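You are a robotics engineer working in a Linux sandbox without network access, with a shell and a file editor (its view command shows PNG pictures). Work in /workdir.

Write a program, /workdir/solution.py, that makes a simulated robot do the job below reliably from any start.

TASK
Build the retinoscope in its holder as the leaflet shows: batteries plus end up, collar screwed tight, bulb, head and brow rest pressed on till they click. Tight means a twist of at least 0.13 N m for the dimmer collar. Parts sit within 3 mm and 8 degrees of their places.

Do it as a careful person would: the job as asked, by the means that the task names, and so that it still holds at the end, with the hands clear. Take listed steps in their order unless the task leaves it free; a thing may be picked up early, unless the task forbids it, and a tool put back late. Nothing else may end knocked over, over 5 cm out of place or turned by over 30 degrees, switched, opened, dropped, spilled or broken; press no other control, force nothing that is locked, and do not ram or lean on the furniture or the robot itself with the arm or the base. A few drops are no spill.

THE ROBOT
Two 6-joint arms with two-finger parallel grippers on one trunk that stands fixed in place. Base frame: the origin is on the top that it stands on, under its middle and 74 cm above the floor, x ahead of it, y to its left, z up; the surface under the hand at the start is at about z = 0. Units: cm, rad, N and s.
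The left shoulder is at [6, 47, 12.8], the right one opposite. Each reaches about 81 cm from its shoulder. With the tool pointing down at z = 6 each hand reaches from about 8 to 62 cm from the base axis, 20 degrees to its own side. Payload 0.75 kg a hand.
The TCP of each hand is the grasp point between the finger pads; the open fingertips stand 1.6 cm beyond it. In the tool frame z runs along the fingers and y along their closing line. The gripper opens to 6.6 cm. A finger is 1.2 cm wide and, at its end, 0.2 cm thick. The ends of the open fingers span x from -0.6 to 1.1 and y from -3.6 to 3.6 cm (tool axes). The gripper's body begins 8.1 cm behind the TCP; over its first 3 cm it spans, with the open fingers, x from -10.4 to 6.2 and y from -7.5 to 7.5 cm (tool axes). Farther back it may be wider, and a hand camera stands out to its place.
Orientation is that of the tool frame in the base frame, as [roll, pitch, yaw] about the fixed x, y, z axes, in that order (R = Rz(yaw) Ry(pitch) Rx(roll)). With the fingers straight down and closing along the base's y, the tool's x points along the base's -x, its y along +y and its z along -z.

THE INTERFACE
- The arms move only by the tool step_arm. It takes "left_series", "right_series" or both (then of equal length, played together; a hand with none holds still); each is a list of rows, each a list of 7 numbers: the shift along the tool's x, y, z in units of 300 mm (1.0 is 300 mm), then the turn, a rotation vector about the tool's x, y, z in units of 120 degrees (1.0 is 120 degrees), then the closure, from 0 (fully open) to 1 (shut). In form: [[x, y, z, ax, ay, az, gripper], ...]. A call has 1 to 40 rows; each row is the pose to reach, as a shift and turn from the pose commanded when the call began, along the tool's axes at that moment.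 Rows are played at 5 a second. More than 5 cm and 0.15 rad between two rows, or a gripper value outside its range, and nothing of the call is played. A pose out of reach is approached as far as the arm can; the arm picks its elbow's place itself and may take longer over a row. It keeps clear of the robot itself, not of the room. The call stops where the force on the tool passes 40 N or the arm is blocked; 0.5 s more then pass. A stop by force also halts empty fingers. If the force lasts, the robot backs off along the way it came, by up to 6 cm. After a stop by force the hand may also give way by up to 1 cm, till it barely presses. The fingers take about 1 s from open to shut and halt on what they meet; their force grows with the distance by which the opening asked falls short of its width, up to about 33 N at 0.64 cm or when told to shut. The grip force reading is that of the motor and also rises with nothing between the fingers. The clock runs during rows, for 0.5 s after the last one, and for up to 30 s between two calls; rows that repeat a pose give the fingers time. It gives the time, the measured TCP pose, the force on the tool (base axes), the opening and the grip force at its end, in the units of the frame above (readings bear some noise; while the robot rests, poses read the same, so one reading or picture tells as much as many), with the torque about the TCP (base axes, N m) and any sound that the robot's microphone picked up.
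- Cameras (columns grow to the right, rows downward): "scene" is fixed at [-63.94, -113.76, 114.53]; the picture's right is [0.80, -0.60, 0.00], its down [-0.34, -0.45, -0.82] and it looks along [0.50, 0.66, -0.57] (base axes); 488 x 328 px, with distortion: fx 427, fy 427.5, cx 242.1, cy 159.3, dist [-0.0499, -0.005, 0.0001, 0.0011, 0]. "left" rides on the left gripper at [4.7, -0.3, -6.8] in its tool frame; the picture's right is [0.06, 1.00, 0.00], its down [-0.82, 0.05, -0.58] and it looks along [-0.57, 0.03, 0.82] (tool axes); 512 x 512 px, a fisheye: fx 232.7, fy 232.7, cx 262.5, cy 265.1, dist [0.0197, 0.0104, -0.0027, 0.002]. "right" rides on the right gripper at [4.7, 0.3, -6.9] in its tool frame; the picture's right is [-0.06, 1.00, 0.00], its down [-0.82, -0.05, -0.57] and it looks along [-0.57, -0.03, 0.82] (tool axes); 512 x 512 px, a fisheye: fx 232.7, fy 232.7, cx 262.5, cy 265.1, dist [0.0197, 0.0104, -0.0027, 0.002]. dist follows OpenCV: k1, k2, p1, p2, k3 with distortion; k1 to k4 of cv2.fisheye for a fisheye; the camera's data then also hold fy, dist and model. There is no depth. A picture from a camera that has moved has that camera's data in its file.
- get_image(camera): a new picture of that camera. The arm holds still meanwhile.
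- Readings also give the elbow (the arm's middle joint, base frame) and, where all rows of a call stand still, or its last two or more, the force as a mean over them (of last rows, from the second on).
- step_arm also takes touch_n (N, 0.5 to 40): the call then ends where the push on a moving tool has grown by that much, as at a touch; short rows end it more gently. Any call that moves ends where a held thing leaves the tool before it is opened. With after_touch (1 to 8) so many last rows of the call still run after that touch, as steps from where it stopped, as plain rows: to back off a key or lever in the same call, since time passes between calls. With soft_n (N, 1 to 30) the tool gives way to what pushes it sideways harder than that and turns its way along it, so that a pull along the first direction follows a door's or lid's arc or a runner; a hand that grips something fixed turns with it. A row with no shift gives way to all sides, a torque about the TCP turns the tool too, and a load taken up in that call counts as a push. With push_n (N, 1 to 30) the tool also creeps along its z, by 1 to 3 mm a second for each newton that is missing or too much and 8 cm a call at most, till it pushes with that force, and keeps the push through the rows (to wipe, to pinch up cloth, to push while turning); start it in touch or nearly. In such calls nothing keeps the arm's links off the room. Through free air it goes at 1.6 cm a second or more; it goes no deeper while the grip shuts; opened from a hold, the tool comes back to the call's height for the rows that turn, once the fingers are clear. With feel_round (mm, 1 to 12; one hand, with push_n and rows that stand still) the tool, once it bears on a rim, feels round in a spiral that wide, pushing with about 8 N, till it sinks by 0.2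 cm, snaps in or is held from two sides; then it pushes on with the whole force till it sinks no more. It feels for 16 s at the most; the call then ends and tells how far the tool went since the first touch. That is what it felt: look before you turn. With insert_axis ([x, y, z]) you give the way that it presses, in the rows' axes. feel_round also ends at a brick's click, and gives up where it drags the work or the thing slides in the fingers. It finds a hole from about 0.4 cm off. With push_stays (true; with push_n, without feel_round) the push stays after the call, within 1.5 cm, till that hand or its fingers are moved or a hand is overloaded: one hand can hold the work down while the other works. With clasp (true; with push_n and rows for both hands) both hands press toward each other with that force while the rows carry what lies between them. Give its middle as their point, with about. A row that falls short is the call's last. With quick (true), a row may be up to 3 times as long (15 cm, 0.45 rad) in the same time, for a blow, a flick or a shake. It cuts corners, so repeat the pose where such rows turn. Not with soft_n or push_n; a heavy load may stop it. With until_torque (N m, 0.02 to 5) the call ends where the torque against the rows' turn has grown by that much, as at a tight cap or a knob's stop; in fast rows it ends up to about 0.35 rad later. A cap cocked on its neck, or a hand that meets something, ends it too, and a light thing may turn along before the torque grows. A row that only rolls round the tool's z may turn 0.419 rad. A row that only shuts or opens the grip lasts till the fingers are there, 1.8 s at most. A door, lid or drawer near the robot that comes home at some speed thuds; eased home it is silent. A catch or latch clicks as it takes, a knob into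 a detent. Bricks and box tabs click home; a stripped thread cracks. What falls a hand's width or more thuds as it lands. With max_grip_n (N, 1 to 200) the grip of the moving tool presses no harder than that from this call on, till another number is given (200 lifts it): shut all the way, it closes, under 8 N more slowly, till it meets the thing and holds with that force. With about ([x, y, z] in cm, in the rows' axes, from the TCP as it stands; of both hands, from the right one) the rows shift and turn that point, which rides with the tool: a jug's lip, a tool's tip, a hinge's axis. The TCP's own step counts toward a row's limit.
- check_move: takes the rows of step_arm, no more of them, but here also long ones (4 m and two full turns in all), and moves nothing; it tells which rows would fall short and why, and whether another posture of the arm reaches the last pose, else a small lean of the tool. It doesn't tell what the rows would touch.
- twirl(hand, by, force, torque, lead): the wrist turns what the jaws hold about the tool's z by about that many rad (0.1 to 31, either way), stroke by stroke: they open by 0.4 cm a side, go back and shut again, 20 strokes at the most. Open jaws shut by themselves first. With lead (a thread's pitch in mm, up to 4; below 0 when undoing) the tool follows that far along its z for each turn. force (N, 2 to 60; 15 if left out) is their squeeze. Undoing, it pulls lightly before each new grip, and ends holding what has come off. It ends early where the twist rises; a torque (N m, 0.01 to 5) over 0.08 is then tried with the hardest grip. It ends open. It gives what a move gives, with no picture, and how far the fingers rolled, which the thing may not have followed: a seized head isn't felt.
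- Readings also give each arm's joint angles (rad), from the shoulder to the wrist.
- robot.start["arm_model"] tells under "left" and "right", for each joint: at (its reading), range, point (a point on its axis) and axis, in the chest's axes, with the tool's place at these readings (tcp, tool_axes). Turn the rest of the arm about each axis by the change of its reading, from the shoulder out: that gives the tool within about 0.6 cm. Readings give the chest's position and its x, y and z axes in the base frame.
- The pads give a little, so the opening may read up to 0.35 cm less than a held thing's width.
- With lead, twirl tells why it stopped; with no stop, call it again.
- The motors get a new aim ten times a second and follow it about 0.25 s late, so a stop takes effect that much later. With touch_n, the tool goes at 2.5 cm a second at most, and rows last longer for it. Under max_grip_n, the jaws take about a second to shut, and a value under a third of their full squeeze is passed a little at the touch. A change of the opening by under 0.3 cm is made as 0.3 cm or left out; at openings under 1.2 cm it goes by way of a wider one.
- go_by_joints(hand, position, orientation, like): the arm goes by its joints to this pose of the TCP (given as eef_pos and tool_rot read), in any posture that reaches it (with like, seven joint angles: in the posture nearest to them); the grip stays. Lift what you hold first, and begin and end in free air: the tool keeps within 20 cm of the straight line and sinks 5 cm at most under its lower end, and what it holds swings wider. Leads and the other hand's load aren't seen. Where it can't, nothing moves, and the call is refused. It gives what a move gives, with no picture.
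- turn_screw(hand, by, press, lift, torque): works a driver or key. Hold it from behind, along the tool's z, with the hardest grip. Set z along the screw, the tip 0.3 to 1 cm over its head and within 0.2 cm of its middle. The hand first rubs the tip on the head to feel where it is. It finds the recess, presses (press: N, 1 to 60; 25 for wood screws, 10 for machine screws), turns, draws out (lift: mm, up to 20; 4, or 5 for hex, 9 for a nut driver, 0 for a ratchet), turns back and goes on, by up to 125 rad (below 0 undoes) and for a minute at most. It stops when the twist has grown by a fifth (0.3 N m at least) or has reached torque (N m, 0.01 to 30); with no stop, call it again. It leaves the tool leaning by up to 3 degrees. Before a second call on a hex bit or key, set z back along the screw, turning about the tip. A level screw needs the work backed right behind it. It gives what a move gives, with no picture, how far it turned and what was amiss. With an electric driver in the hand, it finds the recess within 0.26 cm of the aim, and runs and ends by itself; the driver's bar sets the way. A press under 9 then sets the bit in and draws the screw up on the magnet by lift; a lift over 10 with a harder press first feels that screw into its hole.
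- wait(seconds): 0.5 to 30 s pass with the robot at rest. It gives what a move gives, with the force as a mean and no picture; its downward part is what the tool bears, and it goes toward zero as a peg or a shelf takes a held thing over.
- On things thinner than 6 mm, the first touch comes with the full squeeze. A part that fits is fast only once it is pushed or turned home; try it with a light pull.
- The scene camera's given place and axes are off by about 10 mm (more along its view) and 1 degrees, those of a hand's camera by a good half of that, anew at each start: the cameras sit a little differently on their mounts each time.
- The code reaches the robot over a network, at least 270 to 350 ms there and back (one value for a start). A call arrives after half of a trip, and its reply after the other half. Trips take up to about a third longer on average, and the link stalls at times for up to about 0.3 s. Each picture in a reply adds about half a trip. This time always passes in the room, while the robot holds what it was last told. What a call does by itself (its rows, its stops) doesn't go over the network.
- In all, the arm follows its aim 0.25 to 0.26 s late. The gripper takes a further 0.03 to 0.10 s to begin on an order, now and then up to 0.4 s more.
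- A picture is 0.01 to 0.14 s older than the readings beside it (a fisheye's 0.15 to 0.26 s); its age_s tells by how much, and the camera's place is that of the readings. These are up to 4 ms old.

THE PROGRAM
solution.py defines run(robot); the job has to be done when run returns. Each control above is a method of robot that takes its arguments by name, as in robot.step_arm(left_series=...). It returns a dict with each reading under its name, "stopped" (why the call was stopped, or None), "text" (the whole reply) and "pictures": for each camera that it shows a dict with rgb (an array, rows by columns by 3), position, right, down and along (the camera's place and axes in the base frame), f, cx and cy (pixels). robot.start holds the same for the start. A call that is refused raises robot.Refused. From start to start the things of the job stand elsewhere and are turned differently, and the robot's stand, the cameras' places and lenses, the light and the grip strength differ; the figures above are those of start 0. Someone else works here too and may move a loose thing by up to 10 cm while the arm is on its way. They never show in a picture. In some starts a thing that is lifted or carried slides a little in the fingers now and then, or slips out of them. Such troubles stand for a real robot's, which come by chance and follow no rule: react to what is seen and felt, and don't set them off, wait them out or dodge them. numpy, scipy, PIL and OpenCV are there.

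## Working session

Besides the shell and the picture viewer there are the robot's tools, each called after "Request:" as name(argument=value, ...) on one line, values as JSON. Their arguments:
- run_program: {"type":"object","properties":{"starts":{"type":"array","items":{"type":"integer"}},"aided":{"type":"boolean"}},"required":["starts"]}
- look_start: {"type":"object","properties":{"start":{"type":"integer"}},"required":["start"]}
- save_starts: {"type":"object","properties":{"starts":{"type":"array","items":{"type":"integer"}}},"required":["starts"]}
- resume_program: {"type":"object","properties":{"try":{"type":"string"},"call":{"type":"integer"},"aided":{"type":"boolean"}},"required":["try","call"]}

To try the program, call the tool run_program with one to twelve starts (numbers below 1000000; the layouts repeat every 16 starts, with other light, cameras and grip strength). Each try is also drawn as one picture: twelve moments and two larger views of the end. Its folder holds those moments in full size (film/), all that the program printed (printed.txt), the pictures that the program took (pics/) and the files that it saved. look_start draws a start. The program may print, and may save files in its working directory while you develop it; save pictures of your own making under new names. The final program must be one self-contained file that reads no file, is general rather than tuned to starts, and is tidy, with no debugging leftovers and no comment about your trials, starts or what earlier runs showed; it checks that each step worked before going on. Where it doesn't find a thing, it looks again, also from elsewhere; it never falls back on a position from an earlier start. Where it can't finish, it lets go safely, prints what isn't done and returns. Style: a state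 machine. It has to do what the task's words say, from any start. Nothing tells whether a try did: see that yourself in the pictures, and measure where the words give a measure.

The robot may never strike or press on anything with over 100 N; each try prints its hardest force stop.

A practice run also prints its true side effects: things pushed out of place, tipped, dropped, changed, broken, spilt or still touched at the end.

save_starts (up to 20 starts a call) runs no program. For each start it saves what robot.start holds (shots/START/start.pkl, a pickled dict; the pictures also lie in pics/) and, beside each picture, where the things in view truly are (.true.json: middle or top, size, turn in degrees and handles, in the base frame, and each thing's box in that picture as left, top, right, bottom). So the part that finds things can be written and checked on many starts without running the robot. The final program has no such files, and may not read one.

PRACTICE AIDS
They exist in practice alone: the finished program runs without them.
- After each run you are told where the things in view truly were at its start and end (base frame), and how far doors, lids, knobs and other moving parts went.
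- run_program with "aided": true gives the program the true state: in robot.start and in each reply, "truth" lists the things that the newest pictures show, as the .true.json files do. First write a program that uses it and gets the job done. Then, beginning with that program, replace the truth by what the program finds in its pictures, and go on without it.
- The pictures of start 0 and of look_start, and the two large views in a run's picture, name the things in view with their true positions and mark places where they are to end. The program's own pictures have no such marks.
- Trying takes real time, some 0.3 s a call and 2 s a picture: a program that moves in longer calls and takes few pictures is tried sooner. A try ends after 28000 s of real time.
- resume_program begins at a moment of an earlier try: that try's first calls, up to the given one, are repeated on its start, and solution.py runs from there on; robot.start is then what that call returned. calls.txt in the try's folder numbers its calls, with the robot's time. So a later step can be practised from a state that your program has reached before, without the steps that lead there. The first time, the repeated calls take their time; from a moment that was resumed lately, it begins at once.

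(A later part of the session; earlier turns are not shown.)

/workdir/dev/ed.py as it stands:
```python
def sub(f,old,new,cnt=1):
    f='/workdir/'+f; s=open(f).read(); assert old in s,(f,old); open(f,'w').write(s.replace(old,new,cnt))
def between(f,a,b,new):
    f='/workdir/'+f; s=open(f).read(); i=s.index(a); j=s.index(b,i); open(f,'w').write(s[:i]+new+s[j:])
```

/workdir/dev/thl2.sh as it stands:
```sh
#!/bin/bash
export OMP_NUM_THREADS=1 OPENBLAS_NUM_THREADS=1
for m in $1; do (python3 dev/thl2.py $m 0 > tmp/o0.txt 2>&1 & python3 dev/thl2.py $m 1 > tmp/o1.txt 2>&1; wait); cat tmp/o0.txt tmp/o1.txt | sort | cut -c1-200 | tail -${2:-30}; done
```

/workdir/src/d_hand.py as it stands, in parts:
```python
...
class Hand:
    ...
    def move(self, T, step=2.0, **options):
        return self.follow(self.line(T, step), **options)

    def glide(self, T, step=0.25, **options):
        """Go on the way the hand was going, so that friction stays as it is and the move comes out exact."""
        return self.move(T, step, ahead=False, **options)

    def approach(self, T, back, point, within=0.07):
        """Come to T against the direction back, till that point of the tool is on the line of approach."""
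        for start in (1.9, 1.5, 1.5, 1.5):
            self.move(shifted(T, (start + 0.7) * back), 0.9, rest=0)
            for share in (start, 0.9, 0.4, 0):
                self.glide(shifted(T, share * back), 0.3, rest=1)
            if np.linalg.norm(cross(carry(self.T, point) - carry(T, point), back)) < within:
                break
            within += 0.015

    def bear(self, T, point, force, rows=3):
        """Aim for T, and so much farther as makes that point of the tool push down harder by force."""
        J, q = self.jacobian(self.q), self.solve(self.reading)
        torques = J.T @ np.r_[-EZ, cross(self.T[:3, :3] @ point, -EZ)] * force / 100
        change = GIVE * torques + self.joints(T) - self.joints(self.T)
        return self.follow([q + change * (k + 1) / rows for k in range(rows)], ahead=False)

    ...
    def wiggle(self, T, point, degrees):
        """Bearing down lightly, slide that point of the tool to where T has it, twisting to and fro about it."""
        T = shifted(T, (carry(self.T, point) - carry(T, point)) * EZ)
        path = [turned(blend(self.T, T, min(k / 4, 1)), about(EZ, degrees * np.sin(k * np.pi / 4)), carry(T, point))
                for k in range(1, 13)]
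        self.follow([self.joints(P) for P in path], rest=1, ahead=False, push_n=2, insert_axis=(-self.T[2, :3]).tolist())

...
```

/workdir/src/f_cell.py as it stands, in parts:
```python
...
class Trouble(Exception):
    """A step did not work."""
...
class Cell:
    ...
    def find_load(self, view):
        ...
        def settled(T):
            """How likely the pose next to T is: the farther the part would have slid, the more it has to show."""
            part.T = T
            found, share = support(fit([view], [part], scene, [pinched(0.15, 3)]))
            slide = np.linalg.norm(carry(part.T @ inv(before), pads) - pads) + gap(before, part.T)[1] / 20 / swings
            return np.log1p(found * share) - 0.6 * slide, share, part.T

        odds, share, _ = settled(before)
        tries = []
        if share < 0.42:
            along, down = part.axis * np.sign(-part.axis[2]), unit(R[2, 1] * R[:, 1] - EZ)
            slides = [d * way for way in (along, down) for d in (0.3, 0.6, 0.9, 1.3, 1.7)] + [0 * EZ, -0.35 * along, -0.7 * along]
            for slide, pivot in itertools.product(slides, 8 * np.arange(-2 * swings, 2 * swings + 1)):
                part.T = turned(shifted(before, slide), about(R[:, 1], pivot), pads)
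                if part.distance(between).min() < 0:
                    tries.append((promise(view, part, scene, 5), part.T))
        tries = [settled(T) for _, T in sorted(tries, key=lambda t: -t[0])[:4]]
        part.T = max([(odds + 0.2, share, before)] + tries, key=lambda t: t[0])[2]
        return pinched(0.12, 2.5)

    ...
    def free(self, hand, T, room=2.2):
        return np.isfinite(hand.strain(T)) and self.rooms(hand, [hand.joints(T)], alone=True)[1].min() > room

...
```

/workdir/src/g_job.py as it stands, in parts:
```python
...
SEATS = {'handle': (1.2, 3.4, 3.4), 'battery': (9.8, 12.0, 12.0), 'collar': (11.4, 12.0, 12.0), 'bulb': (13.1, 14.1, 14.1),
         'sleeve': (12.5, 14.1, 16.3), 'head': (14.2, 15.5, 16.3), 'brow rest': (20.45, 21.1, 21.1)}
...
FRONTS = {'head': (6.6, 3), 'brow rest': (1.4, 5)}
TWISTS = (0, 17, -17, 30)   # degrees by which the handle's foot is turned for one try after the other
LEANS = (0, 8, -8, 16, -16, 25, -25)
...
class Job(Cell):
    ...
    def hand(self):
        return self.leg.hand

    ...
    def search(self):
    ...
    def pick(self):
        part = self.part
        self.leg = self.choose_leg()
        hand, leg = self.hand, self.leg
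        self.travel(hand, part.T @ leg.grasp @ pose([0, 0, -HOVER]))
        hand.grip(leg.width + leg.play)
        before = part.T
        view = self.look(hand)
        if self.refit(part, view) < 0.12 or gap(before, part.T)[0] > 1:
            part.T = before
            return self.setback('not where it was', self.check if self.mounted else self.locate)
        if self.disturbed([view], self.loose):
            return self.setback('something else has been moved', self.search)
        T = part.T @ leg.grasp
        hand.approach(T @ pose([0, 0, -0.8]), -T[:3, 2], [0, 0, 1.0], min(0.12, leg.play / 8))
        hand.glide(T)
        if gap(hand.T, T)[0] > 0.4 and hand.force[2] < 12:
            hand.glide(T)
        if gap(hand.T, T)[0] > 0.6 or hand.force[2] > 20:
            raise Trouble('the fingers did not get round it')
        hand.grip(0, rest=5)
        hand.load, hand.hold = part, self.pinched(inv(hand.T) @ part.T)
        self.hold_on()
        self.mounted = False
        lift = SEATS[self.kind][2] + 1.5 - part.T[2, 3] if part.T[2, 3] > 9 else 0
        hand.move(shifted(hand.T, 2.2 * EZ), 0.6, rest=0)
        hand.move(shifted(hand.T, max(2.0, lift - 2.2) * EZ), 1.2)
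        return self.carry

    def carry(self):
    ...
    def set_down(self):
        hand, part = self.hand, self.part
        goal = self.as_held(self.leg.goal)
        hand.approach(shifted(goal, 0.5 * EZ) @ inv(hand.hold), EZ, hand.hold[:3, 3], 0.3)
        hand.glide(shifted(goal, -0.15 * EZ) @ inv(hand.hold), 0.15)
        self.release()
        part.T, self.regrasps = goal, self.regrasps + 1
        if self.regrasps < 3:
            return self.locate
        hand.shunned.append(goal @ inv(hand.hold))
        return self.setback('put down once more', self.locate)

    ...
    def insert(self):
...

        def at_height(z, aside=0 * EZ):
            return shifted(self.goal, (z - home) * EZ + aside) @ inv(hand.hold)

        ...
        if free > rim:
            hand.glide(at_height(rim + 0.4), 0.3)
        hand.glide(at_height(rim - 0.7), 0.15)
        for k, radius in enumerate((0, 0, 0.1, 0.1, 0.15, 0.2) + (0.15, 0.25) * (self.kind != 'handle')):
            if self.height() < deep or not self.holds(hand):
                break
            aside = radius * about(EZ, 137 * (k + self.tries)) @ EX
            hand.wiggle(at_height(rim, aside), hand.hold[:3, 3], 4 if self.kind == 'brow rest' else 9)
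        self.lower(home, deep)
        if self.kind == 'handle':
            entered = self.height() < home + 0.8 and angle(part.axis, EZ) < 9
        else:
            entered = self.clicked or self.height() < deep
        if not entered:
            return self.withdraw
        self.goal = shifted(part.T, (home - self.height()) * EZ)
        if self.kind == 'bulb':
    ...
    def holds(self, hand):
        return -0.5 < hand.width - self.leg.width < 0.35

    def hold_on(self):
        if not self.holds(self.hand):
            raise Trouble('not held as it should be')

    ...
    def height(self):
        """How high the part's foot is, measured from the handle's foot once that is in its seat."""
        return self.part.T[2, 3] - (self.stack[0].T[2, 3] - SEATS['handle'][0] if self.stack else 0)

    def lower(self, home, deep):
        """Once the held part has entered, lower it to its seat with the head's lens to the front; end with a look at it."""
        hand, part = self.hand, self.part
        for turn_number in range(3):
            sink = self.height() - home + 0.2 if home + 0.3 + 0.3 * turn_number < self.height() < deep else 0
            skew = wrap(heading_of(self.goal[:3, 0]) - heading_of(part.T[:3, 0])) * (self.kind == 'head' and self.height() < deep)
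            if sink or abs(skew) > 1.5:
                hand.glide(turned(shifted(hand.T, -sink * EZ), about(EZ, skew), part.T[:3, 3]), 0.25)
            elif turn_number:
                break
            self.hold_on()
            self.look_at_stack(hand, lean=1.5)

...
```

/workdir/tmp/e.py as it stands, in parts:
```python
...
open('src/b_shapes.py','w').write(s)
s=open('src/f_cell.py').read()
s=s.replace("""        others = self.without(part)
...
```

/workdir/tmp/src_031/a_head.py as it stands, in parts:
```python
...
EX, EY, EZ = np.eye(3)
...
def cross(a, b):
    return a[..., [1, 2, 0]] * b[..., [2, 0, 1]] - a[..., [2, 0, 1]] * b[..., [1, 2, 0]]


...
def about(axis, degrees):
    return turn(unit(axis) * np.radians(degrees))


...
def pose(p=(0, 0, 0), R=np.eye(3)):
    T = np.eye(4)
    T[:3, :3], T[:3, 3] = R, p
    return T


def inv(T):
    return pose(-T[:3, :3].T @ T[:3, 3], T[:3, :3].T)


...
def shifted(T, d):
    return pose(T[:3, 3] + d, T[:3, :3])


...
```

```bash
cd /workdir; export OMP_NUM_THREADS=1 OPENBLAS_NUM_THREADS=1; cp -r src tmp/src_032; bash dev/thl2.sh s
python - <<'E'
import sys; sys.path.insert(0,'dev')
from ed import *
sub('src/f_cell.py',"for d in (0.3, 0.6, 0.9, 1.3, 1.7)] + [0 * EZ, -0.35 * along, -0.7 * along]","for d in SLIDES] + [0 * EZ, -0.35 * along, -0.7 * along]")
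sub('src/f_cell.py',"DRIFT = ","SLIDES = (0.3, 0.6, 0.9, 1.3, 1.7, 2.2, 2.7, 3.2)\nDRIFT = ")
sub('src/f_cell.py',"return np.log1p(found * share) - 0.6 * slide, share, part.T","return np.log1p(found * share) - min(0.6 * slide, 1.0), share, part.T")
E
bash dev/thl2.sh "a s"
```

```text
n 46 prior 2.523 fit 2.079 >0.5: 38 ha 0.00 ba 0.20 sl 0.25 he 0.27 0.36s each
n 59 prior 2.518 fit 1.961 >0.5: 46 ha 0.08 ba 0.26 sl 0.40 he 0.15 0.34s each
31_50 29 carry battery 1.68>0.45 40/0.53
31_53 50 carry battery 0.48>0.61 18/0.60
31_54 15 carry handle 0.68>0.59 87/0.45
31_54 19 carry handle 0.62>0.64 86/0.49
32_61 77 carry head 0.49>0.63 56/0.46
32_66 76 carry head 0.68>0.64 49/0.41
32_76 102 carry head 2.77>0.07 27/0.40
32_76 103 insert head 2.76>0.03 27/0.40
n 287 prior 0.195 fit 0.187 >0.5: 7 ha 0.97 ba 0.97 sl 1.00 co 1.00 bu 1.00 he 0.98 br 0.94 0.21s each
n 287 prior 0.207 fit 0.189 >0.5: 5 ha 0.97 ba 1.00 sl 1.00 co 1.00 bu 0.97 he 0.98 br 0.96 0.22s each
n 46 prior 2.523 fit 0.616 >0.5: 9 ha 0.25 ba 1.00 sl 1.00 he 1.00 0.45s each
n 59 prior 2.518 fit 0.525 >0.5: 9 ha 0.46 ba 1.00 sl 1.00 he 0.85 0.42s each
```

```bash
cd /workdir; python - <<'E'
import re,glob,numpy as np,collections
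R=collections.defaultdict(list)
for f in glob.glob('runs/03[0-2]_*/printed.txt'):
    st=''; first=False
    for l in open(f):
        if l.startswith('=='): st=l.split()[1]; kind=l.split()[2]
        if 'approach' in l: first=True
        m=re.search(r'glide \[(.*?)\].*F\[(.*?)\]',l)
        if m and first:
            first=False; R[st+(' '+kind if st=='insert' else '')].append((float(m[2].split()[2]),float(m[1].split()[2]),f[5:16]))
for k,v in R.items():
    a=np.array([x[0] for x in v]); print(k,len(a),np.percentile(a,[0,50,90,99,100]),[x for x in sorted(v)[-4:]])
E
```

```text
pick 313 [-5.    4.    5.    9.88 27.  ] [(10.0, 0.07, '030_start44'), (17.0, 0.07, '031_start60'), (25.0, 0.42, '031_start60'), (27.0, 0.49, '030_start41')]
set_down 60 [ 1.    5.   12.   18.23 20.  ] [(13.0, 0.64, '031_start60'), (13.0, 1.17, '030_start38'), (17.0, 0.27, '032_start61'), (20.0, 0.31, '031_start49')]
insert handle 33 [-2.    4.   16.   17.68 18.  ] [(16.0, 0.62, '032_start76'), (17.0, 0.64, '031_start54'), (17.0, 0.95, '031_start35'), (18.0, 1.03, '032_start76')]
insert battery 58 [-2.    4.    4.6  11.43 12.  ] [(8.0, 0.7, '031_start53'), (8.0, 0.72, '031_start45'), (11.0, 0.79, '030_start40'), (12.0, 0.68, '030_start33')]
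insert collar 30 [ 1.    7.   10.1  11.71 12.  ] [(10.0, 0.69, '031_start60'), (11.0, 0.2, '032_start72'), (11.0, 0.62, '032_start66'), (12.0, 0.87, '031_start36')]
insert bulb 29 [1.   4.   5.   7.88 9.  ] [(5.0, 0.09, '030_start41'), (5.0, 0.14, '031_start57'), (5.0, 0.43, '031_start45'), (9.0, 0.57, '030_start42')]
press 67 [ 0.    9.   11.   17.68 19.  ] [(13.0, 0.38, '032_start73'), (14.0, 1.08, '031_start60'), (17.0, 1.2, '031_start59'), (19.0, 1.12, '032_start66')]
insert sleeve 29 [3. 4. 5. 5. 5.] [(5.0, 0.29, '031_start36'), (5.0, 0.42, '032_start76'), (5.0, 0.43, '031_start60'), (5.0, 0.52, '032_start66')]
insert head 35 [ 2.    4.    5.   13.92 18.  ] [(5.0, 0.31, '031_start35'), (5.0, 0.58, '030_start44'), (6.0, 0.02, '030_start46'), (18.0, 1.1, '032_start76')]
insert brow 37 [ 2.  6.  9. 10. 10.] [(9.0, 0.36, '030_start33'), (9.0, 0.84, '030_start41'), (10.0, 0.12, '030_start40'), (10.0, 0.67, '031_start50')]
```

```bash
cd /workdir; python - <<'E'
import sys; sys.path.insert(0,'dev')
from ed import *
between('src/d_hand.py','    def approach(','    def bear(','''    def approach(self, T, back, point, within=0.07):
        """Come to T against the direction back, with that point of the tool on the line; tells whether the way was free."""
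        for start in (1.9, 1.5, 1.5, 1.5):
            self.move(shifted(T, (start + 0.7) * back), 0.9, rest=0)
            for share in (start, 0.9, 0.4, 0):
                if self.glide(shifted(T, share * back), 0.3, rest=1)['stopped'] or self.force[2] > BEARING:
                    return False
            if np.linalg.norm(cross(carry(self.T, point) - carry(T, point), back)) < within:
                break
            within += 0.015
        return True

''')
sub('src/d_hand.py',"FLAWS = ","BEARING = 15                                            # N upward that friction alone does not come to\nFLAWS = ")
sub('src/g_job.py',"""        hand.approach(T @ pose([0, 0, -0.8]), -T[:3, 2], [0, 0, 1.0], min(0.12, leg.play / 8))
""","""        if not hand.approach(T @ pose([0, 0, -0.8]), -T[:3, 2], [0, 0, 1.0], min(0.12, leg.play / 8)):
            raise Trouble('the fingers meet something on their way')
""")
sub('src/g_job.py',"""        hand.approach(shifted(goal, 0.5 * EZ) @ inv(hand.hold), EZ, hand.hold[:3, 3], 0.3)
        hand.glide(""","""        if hand.approach(shifted(goal, 0.5 * EZ) @ inv(hand.hold), EZ, hand.hold[:3, 3], 0.3):
            hand.glide(""")
between('src/g_job.py',"""
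        def at_height(z""","""        self.lower(home, deep)""","""        way_free = hand.approach(self.tool_at(free + 0.5), EZ, hand.hold[:3, 3], 0.1)
        self.hold_on()
        self.mounted = True
        if way_free:
            self.feel_in(deep)
""")
sub('src/g_job.py',"""    def lower(self, home, deep):""",'''    def tool_at(self, height, aside=0 * EZ):
        """The tool's pose that has the held part over its goal with its foot at that height."""
        return shifted(self.goal, (height - SEATS[self.kind][0]) * EZ + aside) @ inv(self.hand.hold)

    def feel_in(self, deep):
        """Lower the held part past the rim; while it stays above deep, twist and slide it about on the rim."""
        hand, (_, rim, free) = self.hand, SEATS[self.kind]
        if free > rim:
            hand.glide(self.tool_at(rim + 0.4), 0.3)
        hand.glide(self.tool_at(rim - 0.7), 0.15)
        for k, radius in enumerate((0, 0, 0.1, 0.1, 0.15, 0.2) + (0.15, 0.25) * (self.kind != 'handle')):
            if self.height() < deep or self.clicked or not self.holds(hand):
                break
            aside = radius * about(EZ, 137 * (k + self.tries)) @ EX
            hand.wiggle(self.tool_at(rim, aside), hand.hold[:3, 3], 4 if self.kind == 'brow rest' else 9)

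    def lower(self, home, deep):''')
sub('src/g_job.py',"TWISTS = (0, 17, -17, 30)   #","TWISTS = (0, 0, 20, -20)    #")
E
sed -n '/def insert/,/def withdraw/p' src/g_job.py; sed -n '/def viewpoints/,/def weigh_facing/p' src/f_cell.py | tail -32; cat src/a_head.py src/b_shapes.py
```

```text
    def insert(self):
        hand, part = self.hand, self.part
        home, rim, free = SEATS[self.kind]
        deep = rim - min(0.9, 0.6 * (rim - home))
        self.goal = self.aimed(TWISTS[self.tries % len(TWISTS)] if self.kind == 'handle' else 0)
        way_free = hand.approach(self.tool_at(free + 0.5), EZ, hand.hold[:3, 3], 0.1)
        self.hold_on()
        self.mounted = True
        if way_free:
            self.feel_in(deep)
        self.lower(home, deep)
        if self.kind == 'handle':
            entered = self.height() < home + 0.8 and angle(part.axis, EZ) < 9
        else:
            entered = self.clicked or self.height() < deep
        if not entered:
            return self.withdraw
        self.goal = shifted(part.T, (home - self.height()) * EZ)
        if self.kind == 'bulb':
            self.push_home(hand, hand.hold[:3, 3], 24)
        self.release()
        return self.check

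    def withdraw(self):
                options.append((sum(costs) + 0.3 * parked + 4 * (1 - apart / 130) ** 2 + 15 * min(sideways), hand, poses))
        if not options:
            raise Trouble(f'the {part.kind} cannot be looked at')
        _, hand, places = min(options, key=lambda option: option[0])
        return hand, sorted(places, key=lambda T: abs(hand.joints(T) - hand.q).max())

    def look_round(self, part):
        """Two close views of the part's place."""
        hand, places = self.viewpoints(part)
        views = []
        for T in places:
            self.travel(hand, T)
            hand.grip(OPEN)
            views.append(self.look(hand))
        return views

    def inspect(self, part):
        """Find the part anew from close by; it may have been moved."""
        views, others = self.look_round(part), self.without(part)
        found = Search(part.kind, [Evidence(view, others) for view in views], others).best(part.T)
        if found.share < 0.19 or not found.shows(0.1, 0.02):
            return None
        before, part.T, part.share, part.fill = part.T, found.T, found.share, found.fill
        if part.kind in TWO_FACED:
            T = Drawing(part, views, others).find_tab() if part.kind == 'brow rest' else part.T
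            part.T = T if T[:3, 0] @ before[:3, 0] > 0 else T @ END_FOR_END
            distance, twist = gap(part.T, before)
            part.lead *= distance < 1.5 and twist < 30
            self.weigh_facing(part, views, 0.5)
        return views

    def weigh_facing(self, part, views, weight):
import itertools

import numpy as np
import cv2
from scipy.spatial import ConvexHull
from scipy.spatial.transform import Rotation

EX, EY, EZ = np.eye(3)


# ---------------------------------------------------------------- geometry

def unit(v):
    v = np.asarray(v, float)
    return v / (np.linalg.norm(v, axis=-1, keepdims=True) + 1e-12)


def cross(a, b):
    return a[..., [1, 2, 0]] * b[..., [2, 0, 1]] - a[..., [2, 0, 1]] * b[..., [1, 2, 0]]


def turn(vector):
    return cv2.Rodrigues(np.array(vector, float))[0]


def turn_vector(R):
    return Rotation.from_matrix(R).as_rotvec()


def about(axis, degrees):
    return turn(unit(axis) * np.radians(degrees))


def angle(a, b):
    return np.degrees(np.arccos(np.clip(unit(a) @ unit(b), -1, 1)))


def heading_of(v):
    return np.degrees(np.arctan2(v[1], v[0]))


def wrap(degrees, period=360):
    return (degrees + period / 2) % period - period / 2


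def swing(a, b):
    """The shortest rotation that takes direction a to direction b."""
    return about(cross(a, b) + 1e-9 * EX, angle(a, b))


def pose(p=(0, 0, 0), R=np.eye(3)):
    T = np.eye(4)
    T[:3, :3], T[:3, 3] = R, p
    return T


def inv(T):
    return pose(-T[:3, :3].T @ T[:3, 3], T[:3, :3].T)


def carry(T, points):
    return np.asarray(points) @ T[:3, :3].T + T[:3, 3]


def shifted(T, d):
    return pose(T[:3, 3] + d, T[:3, :3])


def turned(T, R, point):
    """T turned by R about a point."""
    return pose(point + R @ (T[:3, 3] - point), R @ T[:3, :3])


def gap(A, B):
    """Distance (cm) and angle (degrees) between two poses."""
    return (np.linalg.norm(A[:3, 3] - B[:3, 3]),
            np.degrees(np.linalg.norm(turn_vector(A[:3, :3].T @ B[:3, :3]))))


def blend(A, B, s):
    w = turn_vector(A[:3, :3].T @ B[:3, :3])
    return pose(A[:3, 3] + s * (B[:3, 3] - A[:3, 3]), A[:3, :3] @ turn(s * w))


def tool_axes(heading, lean=0.0):
    """Fingers down, the camera looking toward heading, the fingers leaning that way."""
    return about(EZ, heading) @ about(EY, 180 - lean)


# ---------------------------------------------------------------- shapes

def circle(r, n=28):
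    a = (np.arange(n) + 0.5) * 2 * np.pi / n
    return r * (1 + (np.pi / n) ** 2 / 3) * np.c_[np.cos(a), np.sin(a)]


def hexagon(flats):
    a = np.radians(30 + 60 * np.arange(6))
    return flats / np.sqrt(3) * np.c_[np.cos(a), np.sin(a)]


def oblong(w, d, r=0.0, r_left=None):
    """A rectangle with rounded corners; those at -x may have a radius of their own."""
    points = []
    for k, (sx, sy) in enumerate(((1, 1), (-1, 1), (-1, -1), (1, -1))):
        c = r if sx > 0 or r_left is None else r_left
        a = np.radians(90 * k + np.linspace(0, 90, 5 if c else 1))
        points.append(np.c_[sx * (w / 2 - c) + c * np.cos(a), sy * (d / 2 - c) + c * np.sin(a)])
    return np.vstack(points)


def layer(outline, z):
    return np.c_[outline, np.full(len(outline), float(z))]


def prism(outline, z0, z1):
    return np.vstack([layer(outline, z0), layer(outline, z1)])


def disc(r, z0, z1):
    return prism(circle(r, 28 if r > 0.7 else 16), z0, z1)


class Solid:
    """A convex piece of a thing, with the paint of its faces and points along its edges."""

    def __init__(self, points, paint, top=None, spacing=0.3, exact=True):
        self.exact = exact
        hull = ConvexHull(points)
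        self.corners, self.triangles = hull.points[hull.vertices], hull.points[hull.simplices]
        planes, face = np.unique(hull.equations.round(5), axis=0, return_inverse=True)
        self.normals, self.offsets, self.faces = planes[:, :3], -planes[:, 3], face
        self.paints = np.array([PAINT[paint(n) if callable(paint) else top if top and n[2] > 0.95 else paint]
                                for n in self.normals])
        self.middle = self.corners.mean(0)
        self.radius = np.linalg.norm(self.corners - self.middle, axis=1).max()
        edges = []
        for i, (corners, others) in enumerate(zip(hull.simplices, hull.neighbors)):
            for k, j in enumerate(others):
                if i < j and self.normals[face[i]] @ self.normals[face[j]] < 0.9999:
                    a, b = hull.points[np.delete(corners, k)]
                    length = np.linalg.norm(b - a)
                    n = max(1, round(length / spacing))
                    edges += [np.r_[a + (b - a) * (m + 0.5) / n, unit(b - a), length / n, face[i], face[j]]
                              for m in range(n) if length > 0.04]
        edges = np.array(edges)
        self.points, self.tangents, self.lengths = edges[:, :3], edges[:, 3:6], edges[:, 6]
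        self.sides = edges[:, 7:].astype(int)
        self.painted = self.paints[self.sides[:, 0]] != self.paints[self.sides[:, 1]]

    def outline(self, eye):
        """Which edge points can show as edges from eye."""
        front = (self.normals @ eye > self.offsets)[self.sides]
        return (front[:, 0] != front[:, 1]) | (front[:, 0] & self.painted)

    def cast(self, eye, rays):
        """The rays that hit, how far along, and the paint there."""
        to = self.middle - eye
        near = np.flatnonzero((rays @ to) ** 2 > to @ to - self.radius ** 2)
        rate = rays[near] @ self.normals.T
        t = (self.offsets - self.normals @ eye) / np.where(abs(rate) < 1e-9, 1e-9, rate)
        entry = np.where(rate <= -1e-9, t, -np.inf)
        face, t_in = entry.argmax(1), entry.max(1)
        hit = (t_in < np.where(rate > -1e-9, t, np.inf).min(1)) & (t_in > 0)
        return near[hit], t_in[hit], self.paints[face[hit]]

    def distance(self, points):
        """About how far the points lie outside."""
        return (points @ self.normals.T - self.offsets).max(-1)

    def skin(self, spacing):
        """Points all over the surface."""
        n = int(3 * self.radius / spacing) + 2
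        shares = np.array([(i, j, n - i - j) for i in range(n + 1) for j in range(n + 1 - i)]) / n
        points = np.vstack([self.corners, (shares @ self.triangles).reshape(-1, 3)])
        return np.vstack([self.corners, points[np.unique(np.round(points / spacing), axis=0, return_index=True)[1]]])


class Body:
    """A rigid thing: its solids and where it is believed to be."""

    def __init__(self, kind, T=None, solids=None):
        self.kind, self.T = kind, T
        self.lead = 0.0     # how much speaks for its facing as believed and not the other way
        self.solids = SHAPES[kind] if solids is None else solids
        self.corners = np.vstack([s.corners for s in self.solids])
        self.middle = (self.corners.min(0) + self.corners.max(0)) / 2
        self.radius = np.linalg.norm(self.corners - self.middle, axis=1).max()

    @property
    def centre(self):
        return carry(self.T, self.middle)

    @property
    def axis(self):
        return self.T[:3, 2]

    def distance(self, points, within=3.0):
        """How far the points lie outside, as far as that is less than within."""
        distance = np.full(len(points), float(within))
        near = np.flatnonzero(((points - self.centre) ** 2).sum(1) < (self.radius + within) ** 2)
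        local = carry(inv(self.T), points[near])
        for s in self.solids:
            close = ((local > s.corners.min(0) - within) & (local < s.corners.max(0) + within)).all(1)
            distance[near[close]] = np.minimum(distance[near[close]], s.distance(local[close]))
        return distance


METALS = ('chrome', 'knurl', 'even facet', 'odd facet')
# The span of each paint in log brightness, log red/green and log blue/green, against the table's colour.
COLOURS = {
    'room': [(-3.0, 1.0), (-2.0, 2.0), (-2.0, 2.0)],
    'table': [(-0.9, 0.3), (-0.025, 0.015), (-0.02, 0.015)],
    'wood': [(-0.7, 0.45), (0.10, 0.2), (-0.33, -0.16)],
    'rim': [(-1.5, -0.4), (0.05, 0.2), (-0.38, -0.1)],
    'teal': [(-1.1, -0.2), (-0.4, -0.14), (0.10, 0.22)],
    'slate': [(-1.8, -0.7), (-0.5, -0.25), (0.13, 0.25)],
    'hole': [(-3.0, -1.1), (-0.35, 0.1), (-0.1, 0.3)],
    **dict.fromkeys(METALS, [(-2.2, 0.7), (-0.02, 0.17), (-0.26, 0.08)]),
    'green': [(-2.0, -0.1), (-0.9, -0.25), (-0.65, -0.15)],
    'yellow': [(-1.2, 0.3), (0.18, 0.42), (-1.4, -0.55)],
    'white': [(-0.5, 0.7), (0.02, 0.09), (-0.04, 0.04)],
    'blue': [(-2.0, 0.0), (-0.7, -0.15), (0.35, 0.85)],
    'red': [(-1.4, 0.0), (0.42, 1.2), (-0.25, 0.05)],
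    'black': [(-2.7, -0.75), (-0.02, 0.09), (-0.08, 0.08)],
    'brass': [(-1.2, 0.35), (0.16, 0.42), (-1.1, -0.45)],
    'glass': [(-0.3, 0.4), (0.05, 0.15), (-0.25, -0.05)],
    'grey': [(-0.9, 0.25), (0.0, 0.04), (0.035, 0.09)],
    'steel': [(-0.9, 0.4), (0.01, 0.06), (-0.02, 0.05)],
    'hand': [(-3.0, -0.8), (-0.1, 0.15), (-0.15, 0.15)],
}
PAINT = {name: i for i, name in enumerate(COLOURS)}
SPANS = np.array(list(COLOURS.values()), np.float32)
DARK = SPANS[:, 0, 1] < -0.6


def on_face(points, y, z):
    """Points made along z, set on the face that looks along y."""
    return np.c_[points[:, 0], y + np.sign(y) * points[:, 2], z + points[:, 1]]


def at(points, x, y):
    return points + [x, y, 0]


def softened(w, d, r, r_left, z0, z1, bevel):
    return np.vstack([prism(oblong(w - 2 * inset, d - 2 * inset, r - inset, r_left - inset), z0 + rise, z1 - rise)
                      for inset, rise in bevel * np.array([(1, 0), (0.3, 0.3), (0, 1)])])


def faceted(normal):
    """Paints that differ from one mirroring face of a six-sided prism to the next."""
    return 'chrome' if abs(normal[2]) > 0.5 else METALS[2 + round(heading_of(normal) / 60) % 2]


def seat_ring(r, x, y):
    return [Solid(at(disc(r + 0.29, 0.8, 1.15), x, y), 'steel'), Solid(at(disc(r, 1.15, 1.155), x, y), 'wood')]


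SHAPES = {
    'holder': [Solid(prism(oblong(12.0, 11.0, 1.2), 0.05, 1.05), 'slate', 'teal', 0.5),
               Solid(disc(2.73, 1.05, 3.4), 'slate', 'teal'),
               Solid(prism(hexagon(3.27), 3.4, 3.405), 'hole')],
    'board': [Solid(prism(oblong(19, 19, 1.0), 0, 0.8), 'rim', 'wood', 0.6),
              *seat_ring(1.95, -6, 6), *seat_ring(1.4, 0, 0), *seat_ring(1.4, 6, 0),
              Solid(at(disc(0.8, 0.8, 1.6), -6, 0), 'steel'), Solid(at(disc(0.73, 0.8, 1.7), -6, -6), 'steel'),
              Solid(at(disc(0.55, 0.8, 2.8), 6, 6), 'steel'),
              Solid(at(prism(oblong(1.6, 1.0), 0.8, 1.4), 5.5, -6), 'steel')],
    'handle': [Solid(prism(hexagon(3.18), 0, 2.1), faceted, spacing=0.15), Solid(disc(1.6, 2.1, 9.8), 'knurl'),
               Solid(disc(1.55, 9.8, 10.8), 'chrome'), Solid(disc(1.38, 10.8, 10.805), 'hole')],
    'battery': [Solid(disc(1.29, 0.06, 3.4), 'green'), Solid(disc(1.28, 3.4, 4.8), 'yellow', 'white'),
                Solid(disc(1.25, 0, 0.06), 'white'), Solid(disc(0.3, 4.8, 5.0), 'white')],
    'collar': [Solid(disc(1.89, 0, 0.9), 'black'), Solid(disc(1.89, 0.9, 1.2), 'red'),
               Solid(np.vstack([disc(1.6, 1.2, 1.3), layer(circle(0.85), 1.45)]), 'chrome'),
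               Solid(disc(0.85, 1.45, 3.0), 'chrome'), Solid(disc(1.6, -0.005, 0), 'red', exact=False)],
    'bulb': [Solid(disc(0.33, 0, 1.0), 'brass'), Solid(disc(0.58, 1.0, 2.4), 'brass'),
             Solid(np.vstack([disc(0.35, 2.4, 2.9), layer(circle(0.17, 16), 3.2)]), 'glass')],
    'sleeve': [Solid(disc(1.38, 0, 3.0), 'blue'), Solid(disc(1.0, 3.0, 3.005), 'hole'), Solid(disc(1.0, -0.005, 0), 'hole')],
    'head': [Solid(disc(0.89, 0, 1.45), 'chrome'), Solid(disc(1.22, 1.45, 2.5), 'black'),
             Solid(prism(oblong(2.96, 2.32, 0.6), 2.5, 6.1), 'black'),
             Solid(prism(oblong(2.77, 2.15, 0.6), 6.1, 6.8), 'black'), Solid(prism(oblong(1.2, 0.6), 6.8, 6.805), 'hole'),
             Solid(on_face(disc(0.5, 0, 0.05), 1.2, 4.9), 'chrome'),
             Solid(on_face(disc(1.0, 0, 0.1), -1.2, 4.9), 'chrome')],
    'brow rest': [Solid(prism(oblong(1.1, 0.55), 0, 0.6), 'steel'),
                  Solid(softened(4.37, 1.38, 0.6, 0.3, 0.6, 1.79, 0.21), 'grey')],
}


def block(x, y, z):
    return np.array([[a, b, c] for a in x for b in y for c in z], float)


# In the tool frame; a finger's y counts from its pad.
FINGER_TIP = np.vstack([block((-0.17, 0.89), (0, 0.02), (1.6,)), block((-1.52, 1.82), (0.28, 1.97), (-3,))])
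FINGER_ROOT = np.vstack([FINGER_TIP[4:], block((-2.3, 2.4), (0.35, 2.8), (-4.8,)), block((-2.3, 2.4), (0.35, 3.0), (-8.1,))])
FINGERS = {side: [Solid(FINGER_TIP * [1, side, 1], 'hand', spacing=0.15), Solid(FINGER_ROOT * [1, side, 1], 'hand', exact=False)]
           for side in (1, -1)}
PALM = [Solid(block((-2.4, 2.4), (-7.5, 7.5), (-11.5, -8.1)), 'hand'),
        Solid(block((-3.2, 3.2), (-3.6, 3.6), (-23.0, -11.5)), 'hand'),
        Solid(np.vstack([block((-10.4, -6.5), (-2.3, 2.3), (-13.0, -10.3)), block((-8.2,), (-2.3, 2.3), (-8.6,)),
                         block((-3.0,), (-2.3, 2.3), (-14.5, -12.0))]), 'hand')]
LENS_BLOCK = Solid(block((2.4, 6.2), (-1.2, 1.2), (-9.5, -6.8)), 'hand')
SHAPES['mast'] = [Solid(disc(4.5, 0, 5.0), 'hand'),
                  Solid(np.vstack([layer(circle(3.5, 12), 5.0), layer(circle(3.5, 12), 11.0)]), 'hand'),
                  Solid(np.vstack([layer(circle(1.8, 12), 10.0), at(layer(circle(1.8, 12), 60.0), -18, 0)]), 'hand')]
SHAPES['pedestal'] = [Solid(disc(11.9, 0, 9.6), 'hand', spacing=9)]      # with the room that the robot keeps around it
SHAPES['leaflet'] = [Solid(np.vstack([block((-0.7, 20), (-24, 24), (0,)), block((8.5, 10.5), (-24, 24), (27,))]), 'room', spacing=9)]
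SHAPES['backdrop'] = [Solid(np.vstack([block((39.5, 70), (0,), (0,)), block((34.5, 70), (y,), (0,)), block((49, 70), (0,), (27,)),
                                       block((44, 70), (y,), (27,))]), 'room', spacing=9) for y in (-28, 28)]
```

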